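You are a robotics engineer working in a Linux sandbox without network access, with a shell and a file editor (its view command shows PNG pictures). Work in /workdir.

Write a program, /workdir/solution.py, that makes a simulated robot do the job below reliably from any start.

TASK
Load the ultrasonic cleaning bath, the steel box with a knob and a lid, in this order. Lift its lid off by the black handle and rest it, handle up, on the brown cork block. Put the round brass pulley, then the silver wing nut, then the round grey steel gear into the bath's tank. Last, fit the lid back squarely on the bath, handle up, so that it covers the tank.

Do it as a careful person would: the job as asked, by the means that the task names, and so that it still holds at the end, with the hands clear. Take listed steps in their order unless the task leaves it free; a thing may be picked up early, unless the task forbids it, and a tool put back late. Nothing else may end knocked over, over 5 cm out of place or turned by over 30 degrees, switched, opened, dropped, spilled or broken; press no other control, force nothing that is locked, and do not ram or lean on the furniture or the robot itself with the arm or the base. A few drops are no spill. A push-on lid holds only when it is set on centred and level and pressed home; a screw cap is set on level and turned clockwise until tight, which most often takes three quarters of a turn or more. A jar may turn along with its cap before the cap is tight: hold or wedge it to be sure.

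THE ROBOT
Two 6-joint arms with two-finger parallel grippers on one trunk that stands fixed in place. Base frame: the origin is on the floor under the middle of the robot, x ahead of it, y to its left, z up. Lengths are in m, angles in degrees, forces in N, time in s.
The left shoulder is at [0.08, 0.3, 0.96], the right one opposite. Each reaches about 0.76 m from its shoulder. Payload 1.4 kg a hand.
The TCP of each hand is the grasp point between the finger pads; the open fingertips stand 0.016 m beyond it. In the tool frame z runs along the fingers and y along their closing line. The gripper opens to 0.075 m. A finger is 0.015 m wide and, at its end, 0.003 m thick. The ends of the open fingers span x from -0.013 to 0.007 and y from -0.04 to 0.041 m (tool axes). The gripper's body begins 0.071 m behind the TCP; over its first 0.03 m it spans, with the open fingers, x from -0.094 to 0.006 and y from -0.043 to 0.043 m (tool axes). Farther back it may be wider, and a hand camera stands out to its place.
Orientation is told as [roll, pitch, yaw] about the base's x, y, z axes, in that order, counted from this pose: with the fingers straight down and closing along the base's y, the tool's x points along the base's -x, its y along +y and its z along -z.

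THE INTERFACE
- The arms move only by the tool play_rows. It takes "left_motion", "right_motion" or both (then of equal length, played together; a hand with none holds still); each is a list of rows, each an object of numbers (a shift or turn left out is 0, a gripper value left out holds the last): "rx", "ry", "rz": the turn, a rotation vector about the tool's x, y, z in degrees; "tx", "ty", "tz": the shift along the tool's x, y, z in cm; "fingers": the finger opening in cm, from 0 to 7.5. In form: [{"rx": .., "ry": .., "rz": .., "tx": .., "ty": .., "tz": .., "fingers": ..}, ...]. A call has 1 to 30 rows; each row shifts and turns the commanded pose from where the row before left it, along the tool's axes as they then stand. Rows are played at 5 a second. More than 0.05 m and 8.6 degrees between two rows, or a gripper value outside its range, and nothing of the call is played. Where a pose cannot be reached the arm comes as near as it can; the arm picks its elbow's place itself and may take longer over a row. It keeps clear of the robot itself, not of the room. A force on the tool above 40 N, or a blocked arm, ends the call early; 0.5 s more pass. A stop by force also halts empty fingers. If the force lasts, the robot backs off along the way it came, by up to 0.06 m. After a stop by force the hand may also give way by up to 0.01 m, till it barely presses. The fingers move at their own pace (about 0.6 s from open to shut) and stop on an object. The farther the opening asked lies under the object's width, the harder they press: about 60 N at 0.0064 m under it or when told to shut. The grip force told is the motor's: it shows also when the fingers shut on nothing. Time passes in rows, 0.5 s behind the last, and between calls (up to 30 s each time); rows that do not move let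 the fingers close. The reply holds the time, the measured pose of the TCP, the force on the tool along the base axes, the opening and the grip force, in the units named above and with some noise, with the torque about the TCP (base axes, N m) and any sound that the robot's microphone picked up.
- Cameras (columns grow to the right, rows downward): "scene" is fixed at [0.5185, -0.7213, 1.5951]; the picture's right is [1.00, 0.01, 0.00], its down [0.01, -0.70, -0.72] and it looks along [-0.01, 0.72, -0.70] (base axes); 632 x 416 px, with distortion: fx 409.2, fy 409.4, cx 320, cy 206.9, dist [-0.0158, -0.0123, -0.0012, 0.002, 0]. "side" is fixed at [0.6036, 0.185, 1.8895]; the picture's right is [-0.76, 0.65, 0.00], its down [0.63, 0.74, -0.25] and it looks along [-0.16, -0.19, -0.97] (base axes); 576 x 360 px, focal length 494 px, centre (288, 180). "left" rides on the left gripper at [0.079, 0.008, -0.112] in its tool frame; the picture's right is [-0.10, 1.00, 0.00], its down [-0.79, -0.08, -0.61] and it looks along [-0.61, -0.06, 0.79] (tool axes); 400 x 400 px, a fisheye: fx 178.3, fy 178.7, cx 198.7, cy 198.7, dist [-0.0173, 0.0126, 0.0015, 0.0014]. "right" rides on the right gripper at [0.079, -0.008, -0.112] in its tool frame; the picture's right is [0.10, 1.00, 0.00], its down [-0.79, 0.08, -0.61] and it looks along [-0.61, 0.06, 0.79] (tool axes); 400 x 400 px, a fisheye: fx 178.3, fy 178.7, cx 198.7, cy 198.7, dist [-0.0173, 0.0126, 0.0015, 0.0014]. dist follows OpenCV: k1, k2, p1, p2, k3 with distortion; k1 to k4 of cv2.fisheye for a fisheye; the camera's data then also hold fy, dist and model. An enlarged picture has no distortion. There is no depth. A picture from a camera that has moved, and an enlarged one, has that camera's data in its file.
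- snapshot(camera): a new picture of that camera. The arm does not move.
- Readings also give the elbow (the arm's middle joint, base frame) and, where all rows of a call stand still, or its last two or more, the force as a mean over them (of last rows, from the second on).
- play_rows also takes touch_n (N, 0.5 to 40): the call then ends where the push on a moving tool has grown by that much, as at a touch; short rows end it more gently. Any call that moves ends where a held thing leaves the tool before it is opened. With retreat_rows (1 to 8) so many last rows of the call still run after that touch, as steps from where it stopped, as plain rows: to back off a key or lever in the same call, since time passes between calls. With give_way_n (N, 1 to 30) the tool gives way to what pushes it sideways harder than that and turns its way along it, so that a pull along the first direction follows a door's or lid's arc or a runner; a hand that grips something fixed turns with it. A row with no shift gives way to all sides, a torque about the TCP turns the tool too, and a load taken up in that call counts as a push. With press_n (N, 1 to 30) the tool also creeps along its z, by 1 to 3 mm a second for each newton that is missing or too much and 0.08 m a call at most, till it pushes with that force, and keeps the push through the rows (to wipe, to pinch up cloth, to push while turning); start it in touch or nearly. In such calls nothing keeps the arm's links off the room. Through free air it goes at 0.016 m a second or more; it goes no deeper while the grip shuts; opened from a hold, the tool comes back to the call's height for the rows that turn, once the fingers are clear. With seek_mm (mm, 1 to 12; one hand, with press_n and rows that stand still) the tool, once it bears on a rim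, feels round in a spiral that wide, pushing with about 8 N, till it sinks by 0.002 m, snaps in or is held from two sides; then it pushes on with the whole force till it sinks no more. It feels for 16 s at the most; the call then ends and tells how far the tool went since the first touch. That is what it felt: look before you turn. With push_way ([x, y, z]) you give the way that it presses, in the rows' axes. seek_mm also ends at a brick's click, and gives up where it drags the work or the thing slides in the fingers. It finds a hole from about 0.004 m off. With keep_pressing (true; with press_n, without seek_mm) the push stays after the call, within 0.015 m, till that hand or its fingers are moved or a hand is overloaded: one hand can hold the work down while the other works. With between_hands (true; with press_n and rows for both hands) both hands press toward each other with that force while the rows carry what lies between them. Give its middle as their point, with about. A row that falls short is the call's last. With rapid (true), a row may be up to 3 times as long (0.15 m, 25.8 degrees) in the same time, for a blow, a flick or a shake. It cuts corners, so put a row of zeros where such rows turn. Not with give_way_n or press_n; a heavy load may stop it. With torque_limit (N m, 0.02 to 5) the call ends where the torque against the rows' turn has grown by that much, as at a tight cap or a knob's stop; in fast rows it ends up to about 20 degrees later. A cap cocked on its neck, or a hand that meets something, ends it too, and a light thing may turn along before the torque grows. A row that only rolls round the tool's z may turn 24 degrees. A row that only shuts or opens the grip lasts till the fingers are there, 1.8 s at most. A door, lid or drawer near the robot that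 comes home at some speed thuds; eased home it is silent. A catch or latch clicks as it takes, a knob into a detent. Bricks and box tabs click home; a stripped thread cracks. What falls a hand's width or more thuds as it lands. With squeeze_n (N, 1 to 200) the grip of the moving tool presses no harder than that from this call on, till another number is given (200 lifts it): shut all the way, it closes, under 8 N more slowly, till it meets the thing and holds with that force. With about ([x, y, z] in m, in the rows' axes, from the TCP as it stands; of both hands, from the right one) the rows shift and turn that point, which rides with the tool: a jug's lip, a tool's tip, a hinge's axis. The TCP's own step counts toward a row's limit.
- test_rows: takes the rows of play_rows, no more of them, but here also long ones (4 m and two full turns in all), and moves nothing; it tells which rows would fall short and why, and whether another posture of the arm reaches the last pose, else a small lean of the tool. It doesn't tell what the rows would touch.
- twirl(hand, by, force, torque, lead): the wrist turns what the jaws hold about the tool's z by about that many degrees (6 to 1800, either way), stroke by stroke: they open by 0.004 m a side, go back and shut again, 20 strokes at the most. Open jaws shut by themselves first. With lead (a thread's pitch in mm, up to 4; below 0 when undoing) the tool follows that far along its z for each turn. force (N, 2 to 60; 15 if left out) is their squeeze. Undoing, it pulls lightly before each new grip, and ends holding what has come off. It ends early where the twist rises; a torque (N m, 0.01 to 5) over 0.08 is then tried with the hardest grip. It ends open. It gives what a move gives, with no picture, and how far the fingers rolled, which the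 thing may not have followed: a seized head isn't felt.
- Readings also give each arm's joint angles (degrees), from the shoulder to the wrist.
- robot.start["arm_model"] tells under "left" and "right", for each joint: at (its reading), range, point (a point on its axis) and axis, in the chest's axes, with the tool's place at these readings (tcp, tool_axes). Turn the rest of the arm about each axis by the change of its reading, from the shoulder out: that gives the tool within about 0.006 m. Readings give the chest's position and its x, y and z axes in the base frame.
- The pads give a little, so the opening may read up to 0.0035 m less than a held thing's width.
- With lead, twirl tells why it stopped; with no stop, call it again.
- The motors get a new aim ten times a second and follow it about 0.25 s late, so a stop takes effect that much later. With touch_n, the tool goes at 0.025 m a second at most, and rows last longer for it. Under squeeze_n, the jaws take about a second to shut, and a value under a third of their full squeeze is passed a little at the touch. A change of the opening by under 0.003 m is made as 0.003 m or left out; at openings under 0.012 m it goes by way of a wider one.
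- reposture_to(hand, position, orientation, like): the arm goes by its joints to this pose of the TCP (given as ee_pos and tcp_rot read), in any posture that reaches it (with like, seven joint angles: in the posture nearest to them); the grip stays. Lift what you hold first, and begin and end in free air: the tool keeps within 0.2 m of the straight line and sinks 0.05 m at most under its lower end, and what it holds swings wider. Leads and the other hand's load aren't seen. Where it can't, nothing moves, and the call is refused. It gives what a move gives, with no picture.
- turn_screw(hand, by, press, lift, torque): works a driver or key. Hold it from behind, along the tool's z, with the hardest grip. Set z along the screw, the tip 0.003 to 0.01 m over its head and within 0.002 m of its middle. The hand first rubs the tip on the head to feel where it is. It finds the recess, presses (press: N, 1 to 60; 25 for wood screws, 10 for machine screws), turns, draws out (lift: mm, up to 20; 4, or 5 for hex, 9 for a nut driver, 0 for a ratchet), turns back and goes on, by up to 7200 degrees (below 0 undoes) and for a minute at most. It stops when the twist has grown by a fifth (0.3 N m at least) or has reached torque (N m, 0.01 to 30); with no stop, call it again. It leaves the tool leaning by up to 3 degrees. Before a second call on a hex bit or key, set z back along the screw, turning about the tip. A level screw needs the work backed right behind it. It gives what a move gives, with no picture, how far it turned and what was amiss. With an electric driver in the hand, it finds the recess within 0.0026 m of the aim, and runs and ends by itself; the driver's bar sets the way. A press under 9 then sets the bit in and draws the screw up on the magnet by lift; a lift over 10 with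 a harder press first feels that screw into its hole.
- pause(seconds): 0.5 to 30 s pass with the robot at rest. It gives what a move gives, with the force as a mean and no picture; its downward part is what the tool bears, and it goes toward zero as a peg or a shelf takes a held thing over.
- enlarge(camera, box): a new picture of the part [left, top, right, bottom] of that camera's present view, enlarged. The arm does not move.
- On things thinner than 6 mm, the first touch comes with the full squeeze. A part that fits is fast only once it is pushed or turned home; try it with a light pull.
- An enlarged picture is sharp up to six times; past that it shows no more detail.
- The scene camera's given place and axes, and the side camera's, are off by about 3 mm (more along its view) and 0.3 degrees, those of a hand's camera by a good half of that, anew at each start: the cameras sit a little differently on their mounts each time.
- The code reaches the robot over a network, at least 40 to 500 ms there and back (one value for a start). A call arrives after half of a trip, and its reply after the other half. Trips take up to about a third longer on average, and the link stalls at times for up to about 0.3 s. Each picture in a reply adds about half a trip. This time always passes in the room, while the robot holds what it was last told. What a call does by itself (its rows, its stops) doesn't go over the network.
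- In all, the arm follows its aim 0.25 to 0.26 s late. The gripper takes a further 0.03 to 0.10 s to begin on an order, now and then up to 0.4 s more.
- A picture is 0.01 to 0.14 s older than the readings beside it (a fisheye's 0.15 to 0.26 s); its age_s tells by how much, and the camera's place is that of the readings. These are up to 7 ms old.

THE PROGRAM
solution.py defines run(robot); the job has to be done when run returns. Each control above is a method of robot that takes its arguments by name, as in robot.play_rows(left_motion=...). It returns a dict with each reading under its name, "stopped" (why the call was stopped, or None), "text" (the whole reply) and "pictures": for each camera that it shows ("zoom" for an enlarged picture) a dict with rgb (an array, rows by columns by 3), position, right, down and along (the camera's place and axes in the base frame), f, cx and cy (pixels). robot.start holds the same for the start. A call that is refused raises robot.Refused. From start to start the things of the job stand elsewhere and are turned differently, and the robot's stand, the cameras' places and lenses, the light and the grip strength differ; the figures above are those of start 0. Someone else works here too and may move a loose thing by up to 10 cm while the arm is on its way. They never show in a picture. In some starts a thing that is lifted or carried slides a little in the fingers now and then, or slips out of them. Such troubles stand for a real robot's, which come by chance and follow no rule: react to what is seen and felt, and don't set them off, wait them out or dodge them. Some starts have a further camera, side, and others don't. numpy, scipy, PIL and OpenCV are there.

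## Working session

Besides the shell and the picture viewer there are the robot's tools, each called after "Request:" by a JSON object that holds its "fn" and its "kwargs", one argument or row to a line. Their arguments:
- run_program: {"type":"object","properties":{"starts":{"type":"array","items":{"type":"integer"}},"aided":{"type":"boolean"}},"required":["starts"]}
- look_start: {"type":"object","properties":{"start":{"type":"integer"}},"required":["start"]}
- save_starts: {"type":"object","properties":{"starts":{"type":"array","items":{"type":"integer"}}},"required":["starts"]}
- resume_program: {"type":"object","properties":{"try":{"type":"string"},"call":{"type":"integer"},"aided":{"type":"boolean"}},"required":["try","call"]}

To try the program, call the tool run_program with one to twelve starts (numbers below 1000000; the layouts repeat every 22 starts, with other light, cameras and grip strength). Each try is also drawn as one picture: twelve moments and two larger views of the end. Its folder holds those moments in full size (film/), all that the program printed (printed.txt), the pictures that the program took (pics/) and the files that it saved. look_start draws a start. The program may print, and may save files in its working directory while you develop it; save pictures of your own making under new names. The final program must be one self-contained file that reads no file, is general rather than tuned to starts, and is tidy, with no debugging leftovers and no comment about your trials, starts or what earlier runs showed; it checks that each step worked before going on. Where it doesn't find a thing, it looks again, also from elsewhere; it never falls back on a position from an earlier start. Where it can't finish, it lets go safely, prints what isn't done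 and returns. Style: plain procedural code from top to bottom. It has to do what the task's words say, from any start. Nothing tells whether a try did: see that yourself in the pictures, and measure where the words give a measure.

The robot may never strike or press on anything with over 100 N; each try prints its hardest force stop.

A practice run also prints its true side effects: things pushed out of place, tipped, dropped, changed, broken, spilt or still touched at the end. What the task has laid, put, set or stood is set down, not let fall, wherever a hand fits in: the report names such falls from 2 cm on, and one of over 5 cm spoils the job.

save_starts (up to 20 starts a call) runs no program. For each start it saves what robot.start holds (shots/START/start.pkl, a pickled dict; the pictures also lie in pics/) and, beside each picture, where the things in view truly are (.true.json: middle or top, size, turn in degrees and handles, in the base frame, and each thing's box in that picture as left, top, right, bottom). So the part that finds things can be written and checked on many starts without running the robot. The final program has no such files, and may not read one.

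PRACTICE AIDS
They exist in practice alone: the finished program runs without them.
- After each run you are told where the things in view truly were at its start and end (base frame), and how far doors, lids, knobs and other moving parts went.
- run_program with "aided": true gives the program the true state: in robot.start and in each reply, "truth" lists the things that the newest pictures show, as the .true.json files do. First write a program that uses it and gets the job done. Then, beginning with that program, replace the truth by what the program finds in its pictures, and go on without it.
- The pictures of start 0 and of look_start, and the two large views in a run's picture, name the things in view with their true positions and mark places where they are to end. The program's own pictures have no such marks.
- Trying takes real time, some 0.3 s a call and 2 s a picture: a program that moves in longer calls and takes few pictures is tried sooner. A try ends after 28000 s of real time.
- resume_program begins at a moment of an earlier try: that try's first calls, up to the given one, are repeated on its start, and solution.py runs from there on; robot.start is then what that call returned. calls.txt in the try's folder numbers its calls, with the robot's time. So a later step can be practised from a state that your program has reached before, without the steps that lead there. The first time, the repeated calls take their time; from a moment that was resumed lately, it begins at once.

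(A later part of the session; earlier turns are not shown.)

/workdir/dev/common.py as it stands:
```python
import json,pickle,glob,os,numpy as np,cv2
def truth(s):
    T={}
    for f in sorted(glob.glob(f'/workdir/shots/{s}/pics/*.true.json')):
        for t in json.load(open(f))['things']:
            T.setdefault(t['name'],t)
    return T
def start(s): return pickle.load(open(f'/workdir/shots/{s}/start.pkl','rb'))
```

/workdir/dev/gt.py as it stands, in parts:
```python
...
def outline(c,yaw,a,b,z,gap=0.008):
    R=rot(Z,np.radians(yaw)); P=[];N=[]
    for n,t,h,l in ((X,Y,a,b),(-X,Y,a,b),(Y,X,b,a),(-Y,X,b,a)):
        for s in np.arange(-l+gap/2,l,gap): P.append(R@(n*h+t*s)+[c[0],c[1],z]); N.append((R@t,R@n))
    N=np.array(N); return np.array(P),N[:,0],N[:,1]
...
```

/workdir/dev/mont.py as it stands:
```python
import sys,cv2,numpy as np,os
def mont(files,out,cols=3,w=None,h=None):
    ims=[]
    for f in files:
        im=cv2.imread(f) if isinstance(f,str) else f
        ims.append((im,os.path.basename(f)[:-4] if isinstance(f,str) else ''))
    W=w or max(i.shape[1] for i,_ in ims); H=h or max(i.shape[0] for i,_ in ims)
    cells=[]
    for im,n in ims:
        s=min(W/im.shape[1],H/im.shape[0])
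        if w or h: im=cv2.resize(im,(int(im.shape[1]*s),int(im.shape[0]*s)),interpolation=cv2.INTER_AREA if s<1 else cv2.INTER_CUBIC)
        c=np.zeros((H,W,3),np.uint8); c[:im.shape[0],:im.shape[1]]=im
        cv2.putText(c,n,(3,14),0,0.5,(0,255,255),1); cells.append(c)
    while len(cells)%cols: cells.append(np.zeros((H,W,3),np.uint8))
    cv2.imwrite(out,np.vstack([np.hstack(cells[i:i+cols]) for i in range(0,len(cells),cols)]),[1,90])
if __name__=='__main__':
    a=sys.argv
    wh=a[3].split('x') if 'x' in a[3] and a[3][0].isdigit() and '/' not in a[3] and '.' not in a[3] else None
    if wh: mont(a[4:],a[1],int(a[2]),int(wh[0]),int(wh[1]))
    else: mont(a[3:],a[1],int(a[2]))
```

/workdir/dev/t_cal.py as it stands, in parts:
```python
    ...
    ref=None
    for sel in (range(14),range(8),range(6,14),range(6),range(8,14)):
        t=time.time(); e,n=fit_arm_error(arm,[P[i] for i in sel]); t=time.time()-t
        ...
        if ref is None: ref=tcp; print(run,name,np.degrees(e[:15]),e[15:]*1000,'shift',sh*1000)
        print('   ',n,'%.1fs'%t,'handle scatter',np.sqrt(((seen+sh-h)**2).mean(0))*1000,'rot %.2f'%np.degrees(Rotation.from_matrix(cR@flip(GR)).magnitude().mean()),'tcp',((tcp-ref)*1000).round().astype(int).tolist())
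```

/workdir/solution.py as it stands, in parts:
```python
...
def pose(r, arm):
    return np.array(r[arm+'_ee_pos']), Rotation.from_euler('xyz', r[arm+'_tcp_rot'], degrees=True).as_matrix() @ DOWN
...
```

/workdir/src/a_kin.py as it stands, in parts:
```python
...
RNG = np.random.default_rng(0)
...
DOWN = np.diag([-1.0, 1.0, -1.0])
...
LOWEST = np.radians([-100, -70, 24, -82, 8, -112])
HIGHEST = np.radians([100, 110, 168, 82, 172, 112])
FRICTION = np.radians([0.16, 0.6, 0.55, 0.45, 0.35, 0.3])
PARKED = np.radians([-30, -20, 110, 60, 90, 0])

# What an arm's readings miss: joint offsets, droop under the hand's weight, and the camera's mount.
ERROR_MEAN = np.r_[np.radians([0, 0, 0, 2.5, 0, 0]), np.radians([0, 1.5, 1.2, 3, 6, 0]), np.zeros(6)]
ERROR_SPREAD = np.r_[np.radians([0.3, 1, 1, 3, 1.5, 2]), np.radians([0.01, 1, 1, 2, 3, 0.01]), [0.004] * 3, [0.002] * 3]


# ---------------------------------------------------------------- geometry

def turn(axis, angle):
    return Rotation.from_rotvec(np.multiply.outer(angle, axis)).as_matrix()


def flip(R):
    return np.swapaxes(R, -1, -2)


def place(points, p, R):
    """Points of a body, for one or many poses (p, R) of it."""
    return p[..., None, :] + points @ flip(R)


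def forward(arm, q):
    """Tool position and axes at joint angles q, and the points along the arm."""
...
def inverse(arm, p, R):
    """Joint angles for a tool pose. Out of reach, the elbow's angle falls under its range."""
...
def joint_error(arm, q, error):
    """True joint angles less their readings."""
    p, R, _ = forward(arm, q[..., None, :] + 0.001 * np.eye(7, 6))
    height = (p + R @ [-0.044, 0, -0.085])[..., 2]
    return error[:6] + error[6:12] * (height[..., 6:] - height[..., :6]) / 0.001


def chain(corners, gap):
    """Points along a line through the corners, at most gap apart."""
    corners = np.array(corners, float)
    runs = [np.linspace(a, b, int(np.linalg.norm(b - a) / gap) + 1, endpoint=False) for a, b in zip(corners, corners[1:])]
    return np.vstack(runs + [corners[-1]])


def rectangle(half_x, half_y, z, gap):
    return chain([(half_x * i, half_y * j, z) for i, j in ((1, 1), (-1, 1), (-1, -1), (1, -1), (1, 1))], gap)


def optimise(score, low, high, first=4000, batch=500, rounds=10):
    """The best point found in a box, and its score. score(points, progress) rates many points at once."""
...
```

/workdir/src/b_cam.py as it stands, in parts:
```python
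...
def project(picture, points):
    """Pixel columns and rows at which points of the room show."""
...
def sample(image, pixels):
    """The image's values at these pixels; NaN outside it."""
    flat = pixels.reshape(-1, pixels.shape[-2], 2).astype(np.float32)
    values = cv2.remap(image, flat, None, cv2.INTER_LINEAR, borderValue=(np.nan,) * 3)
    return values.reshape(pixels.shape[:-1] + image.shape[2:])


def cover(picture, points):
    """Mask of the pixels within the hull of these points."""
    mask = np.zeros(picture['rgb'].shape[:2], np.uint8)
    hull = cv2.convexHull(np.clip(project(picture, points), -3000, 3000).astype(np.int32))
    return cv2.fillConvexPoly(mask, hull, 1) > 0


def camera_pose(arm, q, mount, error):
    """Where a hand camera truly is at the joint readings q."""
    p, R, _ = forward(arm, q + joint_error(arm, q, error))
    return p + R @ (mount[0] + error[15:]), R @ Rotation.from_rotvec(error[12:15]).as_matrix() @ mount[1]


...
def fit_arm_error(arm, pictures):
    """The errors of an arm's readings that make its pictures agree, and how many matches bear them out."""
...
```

```bash
cd /workdir; python3 - <<'E'
s=open('src/a_kin.py').read()
s=s.replace("""    return Rotation.from_rotvec(np.multiply.outer(angle, axis)).as_matrix()
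""","""    cross, angle = np.cross(np.eye(3), axis), np.asarray(angle)[..., None, None]
    return np.eye(3) + np.sin(angle) * cross + (1 - np.cos(angle)) * (cross @ cross)
""")
open('src/a_kin.py','w').write(s)
exec(s); print(turn(Z,0.3),Rotation.from_rotvec([0,0,0.3]).as_matrix())
E
python3 dev/t_cal.py
```

```text
[[ 0.95533649 -0.29552021  0.        ]
 [ 0.29552021  0.95533649  0.        ]
 [ 0.          0.          1.        ]] [[ 0.95533649 -0.29552021  0.        ]
 [ 0.29552021  0.95533649  0.        ]
 [ 0.          0.          1.        ]]
007_start1 left [ 0.  -0.   0.2 -0.9  2.2 -2.9  0.   1.2  1.   1.5  6.   0.  -0.2 -0.2  0.1] [ 2.4 -0.7  0.3] shift [-5.  -8.   4.9]
    3487 1.8s handle scatter [0.9 1.1 0.4] rot 0.94 tcp [[0, 0, 0], [0, 0, 0], [0, 0, 0], [0, 0, 0]]
    1282 1.0s handle scatter [0.8 1.  0.7] rot 0.93 tcp [[1, -1, 0], [3, -2, 0], [2, -2, 0], [3, -2, -1]]
    872 1.0s handle scatter [0.9 1.2 0.6] rot 0.99 tcp [[-2, 0, 1], [0, 0, 1], [0, 0, 1], [1, -1, 0]]
    759 0.9s handle scatter [0.8 1.1 0.7] rot 1.07 tcp [[1, -1, -1], [3, -1, -1], [2, -1, -1], [4, -2, -1]]
    434 0.9s handle scatter [0.9 1.6 0.6] rot 0.89 tcp [[-2, 1, -1], [-1, 0, -1], [-1, 0, -1], [0, 0, 0]]
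007_start1 right [-0.   0.4  0.5  3.5  1.1  0.5  0.   1.   0.7  1.5  6.9  0.  -0.  -0.2  0. ] [ 2.5 -0.3 -1.2] shift [13.2  5.3  5.5]
    2213 2.0s handle scatter [1.6 1.3 1.1] rot 1.09 tcp [[0, 0, 0], [0, 0, 0], [0, 0, 0], [0, 0, 0]]
    607 1.1s handle scatter [1.6 1.2 1. ] rot 1.11 tcp [[0, 0, 0], [1, 0, 0], [1, 0, 0], [1, 0, 0]]
    698 1.0s handle scatter [1.8 2.  1.4] rot 1.25 tcp [[0, 0, 2], [0, -1, 1], [0, -1, 2], [1, 0, 0]]
    286 0.8s handle scatter [1.7 1.9 1.3] rot 1.11 tcp [[-1, 0, 0], [0, 0, 0], [0, 0, 0], [1, 0, 0]]
    390 0.8s handle scatter [1.8 3.  1.3] rot 1.41 tcp [[0, -2, 3], [2, -1, 2], [1, -1, 3], [2, -1, 0]]
007_start3 left [ 0.  -0.2 -0.1  5.8 -0.7  3.1  0.   1.5  0.8  2.1  4.3  0.   0.   0.1 -0. ] [ 0.9 -0.3  0.4] shift [22.7  1.2 -4.1]
    2133 1.7s handle scatter [1.1 1.6 1.1] rot 1.10 tcp [[0, 0, 0], [0, 0, 0], [0, 0, 0], [0, 0, 0]]
    791 1.0s handle scatter [1.  1.7 1.1] rot 1.14 tcp [[0, 0, 1], [-2, 1, 1], [-2, 1, 1], [-2, 1, 1]]
    700 0.9s handle scatter [1.4 1.6 1.6] rot 0.90 tcp [[0, 0, 0], [-1, 0, 0], [-1, 0, 0], [-1, 0, 0]]
    456 0.7s handle scatter [0.9 1.8 1.3] rot 1.27 tcp [[0, 0, 2], [-2, 0, 2], [-1, 0, 2], [-2, 0, 1]]
    334 0.8s handle scatter [1.4 1.7 1.7] rot 1.05 tcp [[0, 0, 0], [-2, 0, 0], [-2, 0, -1], [-1, 0, 0]]
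007_start3 right [-0.  -0.6  0.2  2.1  1.2  0.9  0.   1.6  1.4  0.1  4.6 -0.  -0.1 -0.   0. ] [ 0.7 -0.9 -0.5] shift [ 9.5  6.  -0.1]
    2920 1.8s handle scatter [2.  2.  1.4] rot 1.24 tcp [[0, 0, 0], [0, 0, 0], [0, 0, 0], [0, 0, 0]]
    734 1.0s handle scatter [2.  1.9 1.5] rot 1.28 tcp [[-1, 0, 1], [-1, 0, 1], [-1, 0, 1], [0, 1, 1]]
    1111 0.9s handle scatter [2.4 2.3 1.4] rot 1.32 tcp [[0, -1, -1], [1, -1, -1], [1, -1, -2], [2, 0, -1]]
    365 0.7s handle scatter [2.  2.2 1.9] rot 1.39 tcp [[0, 1, 2], [0, 1, 2], [-1, 1, 2], [0, 1, 2]]
    699 0.8s handle scatter [2.4 2.4 1.3] rot 1.15 tcp [[0, -1, -1], [1, -2, -1], [0, -2, -1], [1, -1, -1]]
007_start4 left [-0.   0.2  0.2 -0.4  1.  -0.2  0.   0.9  1.2  0.7  6.9  0.  -0.2 -0.3  0. ] [-1.8 -1.7 -0.8] shift [ 1.4 -5.5  5.9]
    1768 1.2s handle scatter [1.2 1.5 1.3] rot 0.41 tcp [[0, 0, 0], [0, 0, 0], [0, 0, 0], [0, 0, 0]]
    485 0.7s handle scatter [1.7 1.8 1.8] rot 0.33 tcp [[-1, 1, 2], [-2, 1, 2], [-2, 1, 1], [-1, 1, 3]]
    624 0.7s handle scatter [1.1 2.  1.2] rot 0.46 tcp [[0, -1, -2], [0, -1, -1], [-1, -1, -2], [1, -1, -1]]
    258 0.6s handle scatter [1.3 2.1 1.9] rot 0.43 tcp [[0, 2, 1], [0, 1, 1], [-1, 1, 0], [0, 1, 2]]
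    301 0.6s handle scatter [1.1 1.8 1.6] rot 0.40 tcp [[0, -1, 0], [1, -1, 0], [0, -1, -1], [2, -2, 0]]
007_start4 right [ 0.  -0.4 -0.2  2.3 -0.3  1.6  0.   1.6  1.6  0.1  3.9  0.  -0.  -0.  -0. ] [-1.9  1.6  0.6] shift [11.3 -3.  -0.5]
    2427 1.5s handle scatter [0.6 0.9 0.6] rot 0.94 tcp [[0, 0, 0], [0, 0, 0], [0, 0, 0], [0, 0, 0]]
    701 0.8s handle scatter [1.1 1.2 0.6] rot 0.98 tcp [[0, 0, 0], [-2, 0, 0], [-2, 0, 0], [-2, -1, 0]]
    679 0.8s handle scatter [0.8 1.  0.8] rot 0.91 tcp [[0, 0, 1], [0, 0, 1], [0, 0, 1], [0, 0, 1]]
    394 0.6s handle scatter [1.3 1.5 1.2] rot 1.21 tcp [[0, 1, 1], [-1, 0, 1], [-1, 0, 2], [0, 0, 0]]
    376 0.7s handle scatter [0.8 1.  0.8] rot 0.90 tcp [[0, 0, 1], [0, 0, 1], [0, 0, 1], [1, 0, 0]]
```

```bash
cd /workdir; sed -i "s/for sel in (range(14),range(8),range(6,14),range(6),range(8,14)):/for sel in (range(14),):/; s/'tcp',((tcp-ref)\*1000).round().astype(int).tolist())/np.degrees(Rotation.from_matrix(cR@flip(GR)).as_rotvec()).mean(0)*10,np.degrees(Rotation.from_matrix(cR@flip(GR)).as_rotvec()).std(0)*10)/" dev/t_cal.py; python3 dev/t_cal.py; python3 - <<'E'
import sys; sys.path.insert(0,'dev')
from common import *
for s in (0,5,8):
    T=truth(s); b=np.array(T['ultrasonic bath']['centre'])*[1,1,0]
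    print(s,b)
    for n,t in T.items():
        c=np.array(t['centre'])-b
        if abs(c[1])<0.85 and c[0]<0.35: print('   ',n,c.round(2).tolist(),t.get('size'),t.get('foot_top_z',[0,t.get('top_z')])[1], (np.array(t['handles'])-b).round(2).tolist() if 'handles' in t else '')
E
```

```text
007_start1 left [ 0.  -0.   0.2 -0.9  2.2 -2.9  0.   1.2  1.   1.5  6.   0.  -0.2 -0.2  0.1] [ 2.4 -0.7  0.3] shift [-5.  -8.   4.9]
    3487 1.9s handle scatter [0.9 1.1 0.4] rot 0.94 [-1.  -6.7  6.4] [0.9 0.9 1.3]
007_start1 right [-0.   0.4  0.5  3.5  1.1  0.5  0.   1.   0.7  1.5  6.9  0.  -0.  -0.2  0. ] [ 2.5 -0.3 -1.2] shift [13.2  5.3  5.5]
    2213 1.7s handle scatter [1.6 1.3 1.1] rot 1.09 [-5.5 -7.2 -6. ] [1.1 1.1 1.1]
007_start3 left [ 0.  -0.2 -0.1  5.8 -0.7  3.1  0.   1.5  0.8  2.1  4.3  0.   0.   0.1 -0. ] [ 0.9 -0.3  0.4] shift [22.7  1.2 -4.1]
    2133 1.7s handle scatter [1.1 1.6 1.1] rot 1.10 [-7.7 -7.5  1. ] [2.  1.6 1.7]
007_start3 right [-0.  -0.6  0.2  2.1  1.2  0.9  0.   1.6  1.4  0.1  4.6 -0.  -0.1 -0.   0. ] [ 0.7 -0.9 -0.5] shift [ 9.5  6.  -0.1]
    2920 1.7s handle scatter [2.  2.  1.4] rot 1.24 [ -2.3 -10.3  -6.3] [1.3 1.3 1.3]
007_start4 left [-0.   0.2  0.2 -0.4  1.  -0.2  0.   0.9  1.2  0.7  6.9  0.  -0.2 -0.3  0. ] [-1.8 -1.7 -0.8] shift [ 1.4 -5.5  5.9]
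    1768 1.4s handle scatter [1.2 1.5 1.3] rot 0.41 [-0.2 -1.   3.6] [1.  1.3 1.8]
007_start4 right [ 0.  -0.4 -0.2  2.3 -0.3  1.6  0.   1.6  1.6  0.1  3.9  0.  -0.  -0.  -0. ] [-1.9  1.6  0.6] shift [11.3 -3.  -0.5]
    2427 1.8s handle scatter [0.6 0.9 0.6] rot 0.94 [ 3.2 -8.4  2.3] [0.9 0.9 1.1]
0 [0.602 0.01  0.   ]
    bath lid [-0.01, 0.0, 0.98] [0.262, 0.168, 0.031] 0.991 [[-0.01, 0.0, 0.99]]
    sanding block [-0.06, 0.21, 0.8] [0.11, 0.062, 0.03] 0.81 
    brass pulley [0.03, -0.27, 0.79] [0.033, 0.033, 0.021] 0.801 
    wing nut [-0.07, -0.21, 0.79] [0.038, 0.012, 0.019] 0.799 
    steel gear [0.0, -0.35, 0.79] [0.038, 0.038, 0.018] 0.798 
    ultrasonic bath [0.0, 0.0, 0.87] [0.27, 0.176, 0.18] 0.96 
    ultrasonic bath power button [-0.09, -0.1, 0.81] None None [[-0.09, -0.1, 0.81]]
    ultrasonic bath timer knob [-0.1, -0.03, 0.81] None None [[-0.1, -0.03, 0.81]]
    large screwdriver [-0.01, 0.58, 0.79] [0.15, 0.025, 0.023] 0.803 
    bath plug [0.1, -0.15, 0.8] [0.034, 0.036, 0.041] 0.822 
    t-handle key [0.04, 0.52, 0.78] [0.1, 0.06, 0.013] 0.793 
    digital scale tare button [0.16, -0.29, 0.8] None None [[0.16, -0.29, 0.8]]
    bath cord [0.09, -0.1, 0.79] None 0.814 
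    sheet offcut [0.14, 0.44, 0.78] [0.042, 0.049, 0.003] 0.783 
    small screwdriver [-0.01, 0.65, 0.79] [0.088, 0.012, 0.012] 0.792 
    aluminium bar [0.19, 0.28, 0.79] [0.016, 0.016, 0.114] 0.799 
5 [0.512 0.08  0.   ]
    bath lid [0.0, 0.01, 0.98] [0.262, 0.168, 0.031] 0.991 [[0.0, 0.01, 0.99]]
    sanding block [-0.05, 0.27, 0.8] [0.11, 0.062, 0.03] 0.81 
    brass pulley [0.12, -0.43, 0.79] [0.033, 0.033, 0.021] 0.801 
    wing nut [-0.04, -0.25, 0.79] [0.038, 0.012, 0.019] 0.799 
    steel gear [0.02, -0.33, 0.79] [0.038, 0.038, 0.018] 0.798 
    ultrasonic bath [0.0, 0.0, 0.87] [0.27, 0.176, 0.18] 0.96 
    ultrasonic bath power button [-0.09, 0.1, 0.81] None None [[-0.09, 0.1, 0.81]]
    ultrasonic bath timer knob [-0.03, 0.1, 0.81] None None [[-0.03, 0.1, 0.81]]
    bath cord [0.02, -0.15, 0.8] None 0.811 
    digital scale tare button [0.2, -0.31, 0.8] None None [[0.2, -0.31, 0.8]]
    bath plug [0.14, -0.18, 0.8] [0.034, 0.036, 0.041] 0.821 
    job card [0.19, -0.52, 0.78] [0.127, 0.076, 0.002] 0.782 
    large screwdriver [0.03, 0.56, 0.79] [0.15, 0.025, 0.023] 0.803 
    brass bar [0.23, 0.22, 0.79] [0.016, 0.016, 0.114] 0.799 
    t-handle key [0.08, 0.5, 0.78] [0.1, 0.06, 0.013] 0.793 
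    aluminium bar [0.23, 0.26, 0.79] [0.016, 0.016, 0.114] 0.799 
8 [0.402 0.21  0.   ]
    bath lid [-0.01, 0.0, 0.98] [0.262, 0.168, 0.031] 0.991 [[-0.01, 0.0, 0.99]]
    sanding block [-0.1, 0.23, 0.8] [0.11, 0.062, 0.03] 0.81 
    brass pulley [0.08, -0.22, 0.79] [0.033, 0.033, 0.021] 0.801 
    wing nut [-0.13, -0.19, 0.79] [0.038, 0.012, 0.019] 0.799 
    steel gear [-0.02, -0.19, 0.79] [0.038, 0.038, 0.018] 0.798 
    ultrasonic bath [0.0, 0.0, 0.87] [0.27, 0.176, 0.18] 0.96 
    job card [0.15, -0.5, 0.78] [0.127, 0.076, 0.002] 0.782 
    measuring jug [0.17, -0.67, 0.84] [0.138, 0.098, 0.13] 0.91 
    ink pad [0.27, -0.55, 0.79] [0.11, 0.144, 0.016] 0.796 
    digital scale tare button [0.16, -0.29, 0.8] None None [[0.16, -0.29, 0.8]]
    inspection stamp [0.27, -0.45, 0.81] [0.044, 0.022, 0.062] 0.842 
    soap cup [0.3, -0.64, 0.82] [0.054, 0.054, 0.07] 0.85 
    ultrasonic bath timer knob [-0.1, -0.03, 0.81] None None [[-0.1, -0.03, 0.81]]
    bath plug [0.1, -0.15, 0.8] [0.034, 0.036, 0.041] 0.822 
    digital scale [0.24, -0.24, 0.79] [0.17, 0.22, 0.018] 0.798 
    large screwdriver [-0.01, 0.58, 0.79] [0.15, 0.025, 0.023] 0.803 
```

```bash
cd /workdir; cat > src/c_fit.py <<'E'


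# ---------------------------------------------------------------- fitting outlines to pictures

def stroke(points, sign=1, radius=0.0, rise=0.0):
    """Pieces of an outline that runs anticlockwise, brighter (sign > 0) or darker within.

    radius makes it the axis of a round bar, rise the middle of a wall that goes so far up and down.
    """
    steps = np.diff(points, axis=0)
    return np.c_[points[:-1] + steps / 2, steps, np.tile([sign, radius, rise], (len(steps), 1))]


def circle(radius, z, count=24):
    angle = np.linspace(0, 2 * np.pi, count + 1)
    return np.c_[radius * np.cos(angle), radius * np.sin(angle), np.full(count + 1, z)]


BAR = chain([(-0.036, 0, 0.003), (-0.036, 0, 0.015), (-0.028, 0, 0.023), (0.028, 0, 0.023), (0.036, 0, 0.015), (0.036, 0, 0.003)], 0.006)
HANDLE = np.vstack([stroke(BAR, -1, 0.0045), stroke(BAR[::-1], -1, 0.0045)])
PLATE = stroke(rectangle(0.131, 0.084, 0, 0.022))
LID = np.vstack([HANDLE, PLATE])
RIM = np.vstack([stroke(rectangle(0.135, 0.088, 0, 0.022)), stroke(rectangle(0.107, 0.06, 0, 0.022), -1)])
BRIGHT, WARM = np.array([1.0, 0, 0]), np.array([2.5, -1.5, -1.0])


def poses(x):
    """Positions and axes from rows of (x, y, z, yaw, roll, pitch)."""
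    return x[..., :3], turn(Z, x[..., 3]) @ turn(Y, x[..., 5]) @ turn(X, x[..., 4])


def shade(picture, tint, blur):
    """One blurred mix of the picture's log colours; NaN where the view is blocked."""
    image = cv2.GaussianBlur((np.log(picture['rgb'] + 15.0) @ tint).astype(np.float32), (0, 0), blur)
    return np.where(picture['hidden'], np.float32('nan'), image)


def contrast(picture, image, outline, p, R, width):
    """For each pose and each piece of the outline, how clearly the image shows it (-1 to 1; NaN if hidden)."""
    sign, radius, rise = outline[:, 6:].T
    middle = place(outline[:, :3], p, R)
    out = np.cross(outline[:, 3:6] @ flip(R), picture['position'] - middle)
    out /= np.linalg.norm(out, axis=-1, keepdims=True)
    up = R[..., None, :, 2]
    middle = middle + up * (np.sign((out * up).sum(-1)) * rise)[..., None]
    inner = np.where(radius > 0, np.maximum(radius - width, 0), -width)
    inside, outside = (sample(image, project(picture, middle + out * offset[:, None])) for offset in (inner, radius + width))
    step = sign * (inside - outside)
    return step / (np.abs(step) + 0.5)


def fit_outline(pictures, outline, guess, reach, tint=BRIGHT, coarse=0.012, first=3000):
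    """The pose within guess +- reach at which the pictures show the outline best, and its mean contrast."""
    guess, images = np.array(guess, float), {}
    pixel = [np.linalg.norm(picture['position'] - guess[:3]) / picture['f'] for picture in pictures]

    def contrasts(x, progress):
        width = coarse * (0.001 / coarse) ** progress
        if progress not in images:
            images.clear()
            images[progress] = [shade(picture, tint, max(0.6, 0.5 * width / size)) for picture, size in zip(pictures, pixel)]
        return np.concatenate([contrast(picture, image, outline, *poses(x), max(width, size))
                               for picture, image, size in zip(pictures, images[progress], pixel)], -1)

    best, score = optimise(lambda x, progress: np.nan_to_num(contrasts(x, progress)).mean(-1), guess - reach, guess + reach, first, 400, 12)
    return best, score
E
cat > dev/lib.py <<'E'
import sys,pickle,time,glob,json; sys.path.insert(0,'/workdir/dev')
from common import *
from mont import mont
for f in sorted(glob.glob('/workdir/src/[a-w]_*.py')): exec(compile(open(f).read(),f,'exec'))
np.set_printoptions(linewidth=220,suppress=True,precision=1)
def prep(pic):
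    return dict(pic,position=np.array(pic['position']),axes=np.array([pic['right'],pic['down'],pic['along']]).T,hidden=np.zeros(pic['rgb'].shape[:2],bool))
def draw(pic,pts,col=(0,0,255),im=None,k=1):
    if im is None: im=cv2.resize(pic['rgb'][:,:,::-1],None,fx=k,fy=k,interpolation=cv2.INTER_CUBIC)
    for u,v in (project(pic,pts)+0.5)*k-0.5: cv2.circle(im,(int(round(u)),int(round(v))),1,col,-1)
    return im
E
cat > dev/t_lid.py <<'E'
exec(open('/workdir/dev/lib.py').read())
E=[]
for s in range(int(sys.argv[1]),int(sys.argv[2])):
    st=start(s); T=truth(s); l=T['bath lid']; out=[]
    for cam in ('scene','side'):
        pic=prep(st['pictures'][cam]); t=time.time()
        x,sc=fit_outline([pic],LID,[0.52,0,0.963,0,0,0],[0.25,0.4,0,1.7,0,0],coarse=0.014,first=40000)
        e=np.r_[(x[:2]-l['centre'][:2])*1000,(np.degrees(x[3])-l['yaw']+90)%180-90]; E.append(e)
        out.append('%s %.2f %.1fs'%(e,sc,time.time()-t))
    print(s,*out,flush=True)
print(np.median(np.abs(E),0))
E
python3 dev/t_lid.py 0 22
```

```text
0 [-0.2  4.3  0.8] 0.49 1.1s [-1.3  1.1 -1. ] 0.56 0.9s
1 [-9.6  5.  -0.9] 0.38 1.2s [-0.2 -3.5 -0.8] 0.43 0.9s
2 [-2.9  3.3 -0.8] 0.42 1.0s [-0.1 -2.5 -0.5] 0.48 0.7s
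3 [-5.6  3.7 -0.1] 0.45 1.0s [ 2.1 -4.6 -0.1] 0.51 0.7s
4 [-2.5  1.7 -0.1] 0.47 1.0s [ 1.4  0.9 -0.7] 0.45 0.9s
5 [-3.5  2.7  0.2] 0.44 1.1s [ 0.6 -3.8  0.5] 0.48 0.8s
6 [ 0.6  3.6 -0.4] 0.44 1.1s [-1.3 -0.8 -1.2] 0.47 0.9s
7 [-7.2  6.9 -1. ] 0.43 1.2s [-2.9  4.2 -0.6] 0.49 0.7s
8 [ 2.4 -5.6 -0.7] 0.47 1.1s [ 7.8 -0.5  1.2] 0.49 0.7s
9 [ 4.  -8.2 -2.4] 0.37 1.0s [-4.4  6.3  0.2] 0.51 0.9s
10 [-6.4  8.4 -0.4] 0.38 1.1s [-2.5  0.6  1.2] 0.46 0.8s
11 [-1.8  2.1 -0.4] 0.37 1.0s [ 0.1 -7.4 -1.8] 0.40 0.8s
12 [-12.5  -7.6   0.6] 0.51 1.2s [-0.9 -3.4 -0.3] 0.41 0.8s
13 [-3.5  4.5 -1. ] 0.39 1.0s [ 2.2  3.2 -0.4] 0.42 0.9s
14 [ -0.2 -12.   -2.5] 0.39 1.2s [ 0.8  1.7 -0.3] 0.46 0.7s
15 [-3.4 -1.4 -1.1] 0.36 1.1s [-1.7  5.   1. ] 0.52 0.7s
16 [ 1.3 -2.2 -1.4] 0.37 1.0s [1.8 3.5 0.8] 0.44 0.8s
17 [-4.3 -7.7 -0.3] 0.48 1.1s [-6.7  2.7 -0.5] 0.52 0.9s
18 [-1.7 -3.7 -0.7] 0.39 1.1s [ 3.  -2.9 -1. ] 0.44 0.7s
19 [ -0.8 -10.2   1. ] 0.38 1.0s [-0.9  0.9 -0.8] 0.50 0.8s
20 [-2.9 -3.9  0.4] 0.42 1.0s [ 0.6 -2.  -0.4] 0.49 0.7s
21 [-2.5 -0.1  0.5] 0.47 1.1s [ 1.2  5.9 -0.4] 0.55 0.8s
[2.2 3.6 0.7]
```

```bash
cd /workdir; python3 - <<'E'
s=open('src/a_kin.py').read()
s=s.replace("PARKED = np.radians([-30, -20, 110, 60, 90, 0])","PARKED = np.radians([-55, -20, 110, 60, 90, 0])")
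s=s.replace("np.radians([0.3, 1, 1, 3, 1.5, 2])","np.radians([0.1, 1, 1, 3, 1.5, 2])").replace("np.radians([0, 1.5, 1.2, 3, 6, 0])","np.radians([0, 2, 1.2, 1.5, 5.5, 0])")
s=s.replace("""

# ---------------------------------------------------------------- geometry
""","""
# The bench and the things on it.
BENCH, BLOCK_TOP, BATH_TOP, TANK_FLOOR, LID_THICKNESS, HANDLE_HEIGHT = 0.78, 0.81, 0.96, 0.86, 0.003, 0.023
PARTS = {'brass pulley': np.array([0.033, 0.033, 0.021]),
         'wing nut': np.array([0.038, 0.012, 0.019]),
         'steel gear': np.array([0.038, 0.038, 0.018])}

# What is known so far: the robot, its last readings, and the poses (x, y, z, yaw, roll, pitch) of things.
world = {}


# ---------------------------------------------------------------- geometry
""")
open('src/a_kin.py','w').write(s)
E
cat > src/d_room.py <<'E'


# ---------------------------------------------------------------- keeping clear

def finger(opening, side):
    """Points along the edges of one finger, in the tool's axes."""
    outer = [(0.008, 0.027, -0.05), (0.004, 0.003, 0.016), (-0.012, 0.003, 0.016), (-0.05, 0.017, -0.028), (-0.09, 0.027, -0.046)]
    inner = [(-0.012, 0, 0.016), (-0.05, 0, -0.028), (-0.094, 0, -0.046)]
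    return (np.vstack([chain(outer, 0.012), chain(inner, 0.014)]) + Y * opening / 2) * [1, side, 1]


def hand_balls(opening):
    """The hand as rows of (x, y, z, radius) in the tool's axes: fingers, rail, motor and camera."""
    edges = np.vstack([finger(opening, 1), finger(opening, -1)]
                      + [rectangle(0.052, half, z, 0.014) - 0.044 * X for half, z in ((max(0.047, opening / 2 + 0.025), -0.057), (0.045, -0.08))])
    return np.vstack([np.c_[edges, np.zeros(len(edges))], chain([(-0.044, 0, -0.1, 0.031), (-0.044, 0, -0.17, 0.032)], 0.02),
                      chain([(-0.01, 0, -0.117, 0.008), (0.08, 0, -0.117, 0.012)], 0.02), (0.086, 0, -0.118, 0.025), (-0.082, 0, -0.088, 0.018)])


def gaps(points, boxes):
    """Distance from each point to the nearest box (middle, yaw, half size); negative within one."""
    points, nearest = points.astype(np.float32), np.inf
    x, y, z = (np.ascontiguousarray(points[..., k]) for k in range(3))
    for middle, yaw, half in boxes:
        (mx, my, mz), (hx, hy, hz), cos, sin = map(float, middle), map(float, half), float(np.cos(yaw)), float(np.sin(yaw))
        a, b, c = np.abs((x - mx) * cos + (y - my) * sin) - hx, np.abs((y - my) * cos - (x - mx) * sin) - hy, np.abs(z - mz) - hz
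        outside = np.sqrt(np.maximum(a, 0) ** 2 + np.maximum(b, 0) ** 2 + np.maximum(c, 0) ** 2)
        nearest = np.minimum(nearest, outside + np.minimum(np.maximum(np.maximum(a, b), c), 0))
    return nearest


def arm_balls(arm, q, balls):
    """Middles and radii of the balls that make up an arm and its hand."""
    p, R, links = forward(arm, q)
    share = np.linspace(0, 1, 6)[:, None]
    along = [links[..., k:k + 1, :] * (1 - share) + links[..., k + 1:k + 2, :] * share for k in (0, 1)]
    return np.concatenate([place(balls[:, :3], p, R), along[0][..., 3:5, :], along[1], links[..., 3:, :]], -2), np.r_[balls[:, 3], [0.055] * 8, 0.047]


def clearance(arm, q, balls, boxes):
    """The least gap between the arm and the boxes; negative also where a joint is out of range."""
    slack = np.minimum(q - LOWEST, HIGHEST - q).min(-1)
    result, free = np.array(0.2 * slack - 0.1), slack > 0
    if free.any():
        points, radii = arm_balls(arm, q[free], balls)
        result[free] = np.clip((gaps(points, boxes) - radii).min(-1), -0.1, 0.004 + slack[free])
    return result


def box_on(pose, half, bottom, top, shift=(0, 0, 0)):
    middle = pose[:3] + turn(Z, pose[3]) @ shift
    return np.r_[middle[:2], (bottom + top) / 2], pose[3], np.r_[half, (top - bottom) / 2]


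def obstacles(floor, without=()):
    """The robot's trunk, the bench up to the height floor, its crowded back and ends, and the things found so far."""
    bath = world['bath']
    behind = np.r_[bath[:3], 0]
    boxes = [((0, 0, 0.5), 0, (0.125, 0.45, 0.42)), ((0, 0, 1.3), 0, (0.07, 0.1, 0.4)), ((1.2, 0, floor - 0.5), 0, (1, 2, 0.5)),
             box_on(behind, (0.3, 0.22), BENCH, 1.4, (0.49, 0, 0)), box_on(behind, (0.3, 2), BENCH, 1.1, (0.6, 0, 0)),
             box_on(behind, (0.3, 0.3), BENCH, 1.0, (0.2, 0.98, 0)), box_on(behind, (0.3, 0.3), BENCH, 0.93, (0.35, -0.88, 0)),
             box_on(bath, (0.135, 0.11), BENCH, BENCH + 0.05)]
    if 'bath' not in without:
        boxes.append(box_on(bath, (0.135, 0.088), BENCH, BATH_TOP))
    if 'lid' in world and 'lid' not in without:
        lid = world['lid']
        boxes.append(box_on(lid, (0.131, 0.084), lid[2] - 0.01, lid[2]))
        if 'handle' not in without:
            boxes.append(box_on(lid, (0.04, 0.005), lid[2], lid[2] + 0.028))
    return boxes + [box_on(world[name], size[:2] / 2, BENCH, BENCH + size[2]) for name, size in PARTS.items()
                    if name in world and name not in without]


def between(waypoints, count):
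    """count joint settings on each straight run from one waypoint to the next; the waypoints are the last axis but one."""
    share = np.linspace(0, 1, count + 1)[1:, None]
    runs = waypoints[..., :-1, None, :] * (1 - share) + waypoints[..., 1:, None, :] * share
    return runs.reshape(waypoints.shape[:-2] + (-1, 6))


def route(arm, start, goal, balls, boxes, margin):
    """Waypoints from start to goal that keep the margin, or the ends' own gaps near them. None if there are none."""
    ends = clearance(arm, np.array([start, goal]), balls, boxes) - 0.002

    def needed(q):
        away = [np.abs(q - end).max(-1) for end in (start, goal)]
        return np.minimum(margin, np.minimum(ends[0] + 0.03 * away[0], ends[1] + 0.03 * away[1]))

    def clear(*waypoints):
        q = np.vstack([np.linspace(a, b, int(np.abs(b - a).max() / 0.03) + 2) for a, b in zip(waypoints, waypoints[1:])])
        return all((clearance(arm, some, balls, boxes) >= needed(some)).all() for some in (q[::6], q))

    if clear(start, goal):
        return [goal]
    share = RNG.uniform(0, 1, (700, 1))
    vias = start * (1 - share) + goal * share + RNG.normal(size=(700, 6)) * RNG.uniform(0.05, 0.6, (700, 1))
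    vias = vias[clearance(arm, vias, balls, boxes) >= needed(vias)]
    vias = vias[np.argsort(np.linalg.norm(vias - start, axis=1) + np.linalg.norm(vias - goal, axis=1))]
    firsts, lasts = [], []
    for via in vias:
        if clear(start, via):
            firsts.append(via)
        if clear(via, goal):
            lasts.append(via)
        if firsts and lasts and firsts[-1] is lasts[-1]:
            return [via, goal]
    return next(([a, b, goal] for a, b in itertools.product(firsts[:25], lasts[:25]) if clear(a, b)), None)
E
cat > src/e_move.py <<'E'


# ---------------------------------------------------------------- moving

def read_pose(arm):
    reading, name = world['reading'], arm['name']
    return np.array(reading[name + '_ee_pos']), Rotation.from_euler('xyz', reading[name + '_tcp_rot'], degrees=True).as_matrix() @ DOWN


def read_joints(arm):
    p, R = read_pose(arm)
    return inverse(arm, p + arm['base'] - [0.06, 0.3 * arm['side'], 0.96], R)


def true_joints(arm):
    q = read_joints(arm)
    return q + joint_error(arm, q, arm['error'])


def hand_pose(arm):
    return forward(arm, true_joints(arm))[:2]


def opening(arm):
    return world['reading'][arm['name'] + '_gripper_width']


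def play(arm, rows):
    """Play rows. If the arm is stopped, its aim is taken up from where it stands and False returned."""
    for k in range(0, len(rows), 30):
        world['reading'] = world['robot'].play_rows(**{arm['name'] + '_motion': rows[k:k + 30]})
        if world['reading']['stopped']:
            print('STOP', world['reading']['stopped'])  # DEV
            arm['aim'], arm['heading'] = read_joints(arm), np.zeros(6)
            return False
    return True


def aim_along(arm, aims, pace):
    """Lead the arm's aim through these joint settings, by about pace metres a row."""
    q = between(np.array([arm['aim'], *aims]), 40)
    p, R, _ = forward(arm, np.vstack([arm['aim'], q]))
    turns = Rotation.from_matrix(flip(R[:-1]) @ R[1:]).magnitude()
    effort = np.r_[0, np.cumsum(np.maximum(np.linalg.norm(np.diff(p, axis=0), axis=1), 0.33 * turns) + 1e-9)]
    time = np.linspace(0, 1, int(1.4 * effort[-1] / pace) + 2)
    marks = effort[-1] * (time - 0.4 * np.sin(2 * np.pi * time) / (2 * np.pi))
    p, R, _ = forward(arm, np.array([np.interp(marks, effort, angles) for angles in np.vstack([arm['aim'], q]).T]).T)
    shifts = np.einsum('nji,nj->ni', R[:-1], np.diff(p, axis=0)) * 100
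    turns = Rotation.from_matrix(flip(R[:-1]) @ R[1:]).as_rotvec(degrees=True)
    arm['aim'] = aims[-1]
    return play(arm, [dict(zip(('tx', 'ty', 'tz', 'rx', 'ry', 'rz'), row)) for row in np.c_[shifts, turns].tolist()] + [{'tx': 0.0}])


def follow(arm, waypoints, pace=0.04):
    """Move through true joint settings, aiming ahead of each joint by what its friction and the load take."""
    here = read_joints(arm)
    lead, aims = np.clip(arm['aim'] - here, -0.07, 0.07), []
    for waypoint in waypoints:
        goal = waypoint - joint_error(arm, waypoint - arm['error'][:6], arm['error'])
        heading = np.where(np.abs(goal - here) > 0.002, np.sign(goal - here), arm['heading'])
        lead = lead + 0.7 * FRICTION * (heading - arm['heading'])
        aims += [here + 0.1 * (goal - here) + lead, goal + lead]
        here, arm['heading'] = goal, heading
    return aim_along(arm, aims, pace)


def miss(arm, goal):
    """How far the hand is from a goal: at the fingertips or, where that is more, at the gripper's body."""
    p, R, _ = forward(arm, np.array([true_joints(arm), goal]))
    points = place(np.array([[0, 0, 0.01], [-0.044, 0.03, -0.06], [-0.044, -0.03, -0.06]]), p, R)
    return np.linalg.norm(points[0] - points[1], axis=1).max()


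def settle(arm, goal, tolerance=0.002, pace=0.012, tries=7):
    """Go to a goal nearby and correct until the readings show the hand there."""
    for _ in range(tries):
        if miss(arm, goal) < tolerance or not follow(arm, [goal], pace):
            break
        world['log'].append((arm['name'], goal, true_joints(arm), arm['aim'], read_joints(arm), miss(arm, goal)))  # DEV
    return miss(arm, goal) < tolerance + 0.003


def relax(arm):
    """Aim at where the arm stands, so that it neither pushes nor lifts."""
    arm['heading'] = np.zeros(6)
    aim_along(arm, [read_joints(arm)], 0.006)


def set_fingers(arm, width):
    play(arm, [{'fingers': 100 * width}])
    return opening(arm)


def travel(arm, goal, margin=0.03, load=np.zeros((0, 4)), pace=0.04):
    """Go to a goal by a clear way."""
    margin += 0 if arm['calibrated'] else 0.025
    path = route(arm, true_joints(arm), goal, np.vstack([hand_balls(opening(arm)), load]), obstacles(BENCH + 0.025), margin)
    return path is not None and follow(arm, path, pace)


def park(arm):
    return np.abs(true_joints(arm) - PARKED).max() < 0.2 or travel(arm, PARKED)
E
cat > src/f_look.py <<'E'


# ---------------------------------------------------------------- looking

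def prepare(picture, arm=None):
    """A picture with its camera's true pose, and the pixels masked that its own hand or the lens's rim hides."""
    picture = dict(picture, position=np.array(picture['position']), hidden=np.zeros(picture['rgb'].shape[:2], bool),
                   axes=np.array([picture['right'], picture['down'], picture['along']]).T)
    if arm is not None:
        p, R = read_pose(arm)
        body = np.vstack([rectangle(0.052, 0.055, -0.05, 0.02) - 0.044 * X, circle(0.04, -0.14) - 0.044 * X])
        for points in (finger(opening(arm), 1), finger(opening(arm), -1), body):
            picture['hidden'] |= cover(picture, place(np.vstack([points + 0.002 * step for step in (X, -X, Y, -Y, Z)]), p, R))
        if picture.get('model') == 'fisheye':
            rows, columns = np.indices(picture['hidden'].shape)
            picture['hidden'] |= np.hypot(columns - picture['cx'], rows - picture['cy']) > 0.475 * len(rows)
        picture['joints'] = read_joints(arm)
        arm['mount'] = R.T @ (picture['position'] - p), R.T @ picture['axes']
        picture['position'], picture['axes'] = camera_pose(arm, picture['joints'], arm['mount'], arm['error'])
    return picture


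def snapshot(camera):
    return prepare(world['robot'].snapshot(camera=camera)['pictures'][camera], world['arms'].get(camera))


def enlarge(camera, points):
    """An enlarged picture of the space round these points, or None if the camera doesn't face it."""
    arm, frame = world['arms'].get(camera), prepare(world['robot'].start['pictures'][camera])
    if arm is not None:
        frame['position'], frame['axes'] = camera_pose(arm, read_joints(arm), arm['mount'], arm['error'])
    pixels, size = project(frame, points), frame['rgb'].shape[1::-1]
    low, high = np.clip(pixels.min(0), 0, size).astype(int), np.clip(pixels.max(0) + 1, 0, size).astype(int)
    if (high - low).min() < 10:
        return None
    return prepare(world['robot'].enlarge(camera=camera, box=np.r_[low, high].tolist())['pictures']['zoom'], arm)


def around(pose, reach, rise=0.02):
    """Points that enclose the space within reach of a pose."""
    return np.vstack([circle(reach, z) for z in (-rise, rise)]) + pose[:3]


def fixed_pictures(points):
    pictures = [enlarge(camera, points) for camera in world['robot'].start['pictures'] if camera not in world['arms']]
    return [picture for picture in pictures if picture is not None]


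def sight(arm, q, target):
    """For a hand camera at joints q: how far within its free view a target lies (radians), its distance, and how steeply it is seen."""
    p, R, _ = forward(arm, q)
    ray = target - p - R @ arm['mount'][0]
    distance = np.linalg.norm(ray, axis=-1)
    own = np.einsum('nji,nj->ni', R, ray) / distance[:, None]
    within = np.minimum(1.05 - np.arccos(np.clip(own @ arm['mount'][1][:, 2], -1, 1)), np.arctan2(own[:, 0], own[:, 2]) + 0.5)
    return within, distance, -ray[:, 2] / distance


def survey_postures(arm, target, count):
    """Postures as unlike each other as can be, from all of which the hand camera looks down at the target."""
    q = np.radians(RNG.uniform([-40, -40, 30, -60, 35, -100], [75, 70, 140, 80, 145, 100], (60000, 6)))
    within, distance, steepness = sight(arm, q, target)
    q, rating = q[within > 0.25], (np.minimum(steepness, 0.6) - 2 * np.maximum(distance - 0.33, 0))[within > 0.25]
    q = q[np.argsort(-rating)[:4000]]
    q = q[clearance(arm, q, hand_balls(0.075), obstacles(BENCH + 0.05)) > 0.065][:250]
    chosen = list(q[:1])
    while 0 < len(chosen) < count:
        chosen.append(q[np.linalg.norm((q[:, None] - chosen) * [2, 1, 1, 1, 1, 0.5], axis=-1).min(1).argmax()])
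    return sorted(chosen, key=lambda q: q[5])


def calibrate(arm, outline, pose):
    """Learn the errors of an arm's readings from its own camera, then tie the arm to a thing whose pose is known."""
    pictures = []
    for _ in range(3):
        for q in survey_postures(arm, pose[:3], 8):
            if travel(arm, q):
                pictures.append(snapshot(arm['name']))
        if len(pictures) < 5:
            continue
        arm['error'], matches = fit_arm_error(arm, pictures)
        for picture in pictures:
            picture['position'], picture['axes'] = camera_pose(arm, picture['joints'], arm['mount'], arm['error'])
        seen, score = fit_outline(pictures, outline, pose, [0.045, 0.045, 0.03, 0.06, 0, 0])
        arm['error'][0] -= arm['side'] * (pose[3] - seen[3])
        arm['base'] = pose[:3] - turn(Z, pose[3] - seen[3]) @ (seen[:3] - arm['base'])
        arm['calibrated'] = matches > 150 and score > 0.15
        print('calib', arm['name'], matches, round(score, 2), (pose - seen)[:4] * [1000, 1000, 1000, 57.3], np.degrees(arm['error'][:6]))  # DEV
        if arm['calibrated']:
            break
    return arm['calibrated']
E
cat > dev/build.py <<'E'
import sys,glob,re
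src=''.join(open(f).read() for f in sorted(glob.glob('/workdir/src/[a-w]_*.py')))
if sys.argv[1:]==['final']:
    src=''.join(l for l in src.splitlines(True) if not l.rstrip().endswith('# DEV'))
else:
    for f in sys.argv[1:]: src+='\n\n'+open(f).read()
open('/workdir/solution.py','w').write(src); print(len(src.splitlines()),'lines')
E
cat > dev/probe1.py <<'E'
import pickle,time
np.set_printoptions(linewidth=220,suppress=True,precision=1)
def begin(robot):
    world.clear(); world.update(robot=robot,reading=robot.start,arms={},log=[])
    for name,side in (('left',1),('right',-1)):
        arm=world['arms'][name]=dict(name=name,side=side,base=np.array([0.06,0.3*side,0.96]),error=ERROR_MEAN.copy(),heading=np.zeros(6),calibrated=False)
        arm['aim']=read_joints(arm); prepare(robot.start['pictures'][name],arm)
def part_view(arm,c,boxes):
    balls=hand_balls(0.075)
    def score(q,_):
        within,distance,steep=sight(arm,q,c)
        return steep-4*np.abs(distance-0.19)+5*np.minimum(within-0.15,0)+30*np.minimum(clearance(arm,q,balls,boxes)-0.03,0)
    return optimise(score,LOWEST,HIGHEST,6000)
def run(robot):
    begin(robot); T={t['name']:t for t in robot.start['truth']}; D={'T':T}
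    pic=prepare(robot.start['pictures']['scene'])
    lid,sc=fit_outline([pic],LID,[0.52,0,0.963,0,0,0],[0.25,0.4,0,1.7,0,0],coarse=0.014,first=40000)
    world['lid']=world['bath']=lid
    for arm in world['arms'].values(): print(park(arm))
    D['lid']=P=fixed_pictures(around(lid,0.17))
    for p in P:
        x,sc=fit_outline([p],LID,lid,[0.02,0.02,0,0.1,0,0]); print('lid',(x[:2]-T['bath lid']['centre'][:2])*1000,np.degrees(x[3]),T['bath lid']['yaw'],sc)
    world['lid']=world['bath']=lid=x
    D['bench']=fixed_pictures(around(np.r_[lid[0],lid[1]-0.3,0.79],0.24))+fixed_pictures(around(np.r_[lid[0]-0.05,lid[1]+0.27,0.79],0.17))
    for name,arm in world['arms'].items():
        t=time.process_time(); calibrate(arm,LID,lid); print(time.process_time()-t,world['reading']['time_s'])
        for n in (['sanding block'] if name=='left' else list(PARTS)):
            if n not in T: continue
            c=np.array(T[n]['centre']); q,sc=part_view(arm,c,obstacles(BENCH+0.025)); ok=travel(arm,q); settle(arm,q)
            D[n]=[snapshot(name),enlarge(name,around(c,0.04 if name=='right' else 0.09,0.01))]
            print(n,ok,sc,np.array(sight(arm,q[None],c)).ravel()*100)
            p,R=hand_pose(arm)
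            for d in ([0,0,-0.02],[0.004,0,0],[0,0.004,0],[0,0,0.004],[-0.01,0,0.02]):
                p=p+d; k=len(world['log']); settle(arm,inverse(arm,p,R),0.0015); print('   ',np.array([e[-1] for e in world['log'][k:]])*1000,end='')
            print()
        park(arm)
    D['log']=world['log']; pickle.dump(D,open('log.pkl','wb'))
E
python3 dev/build.py dev/probe1.py; python3 -c "import solution"
```

```text
597 lines
```

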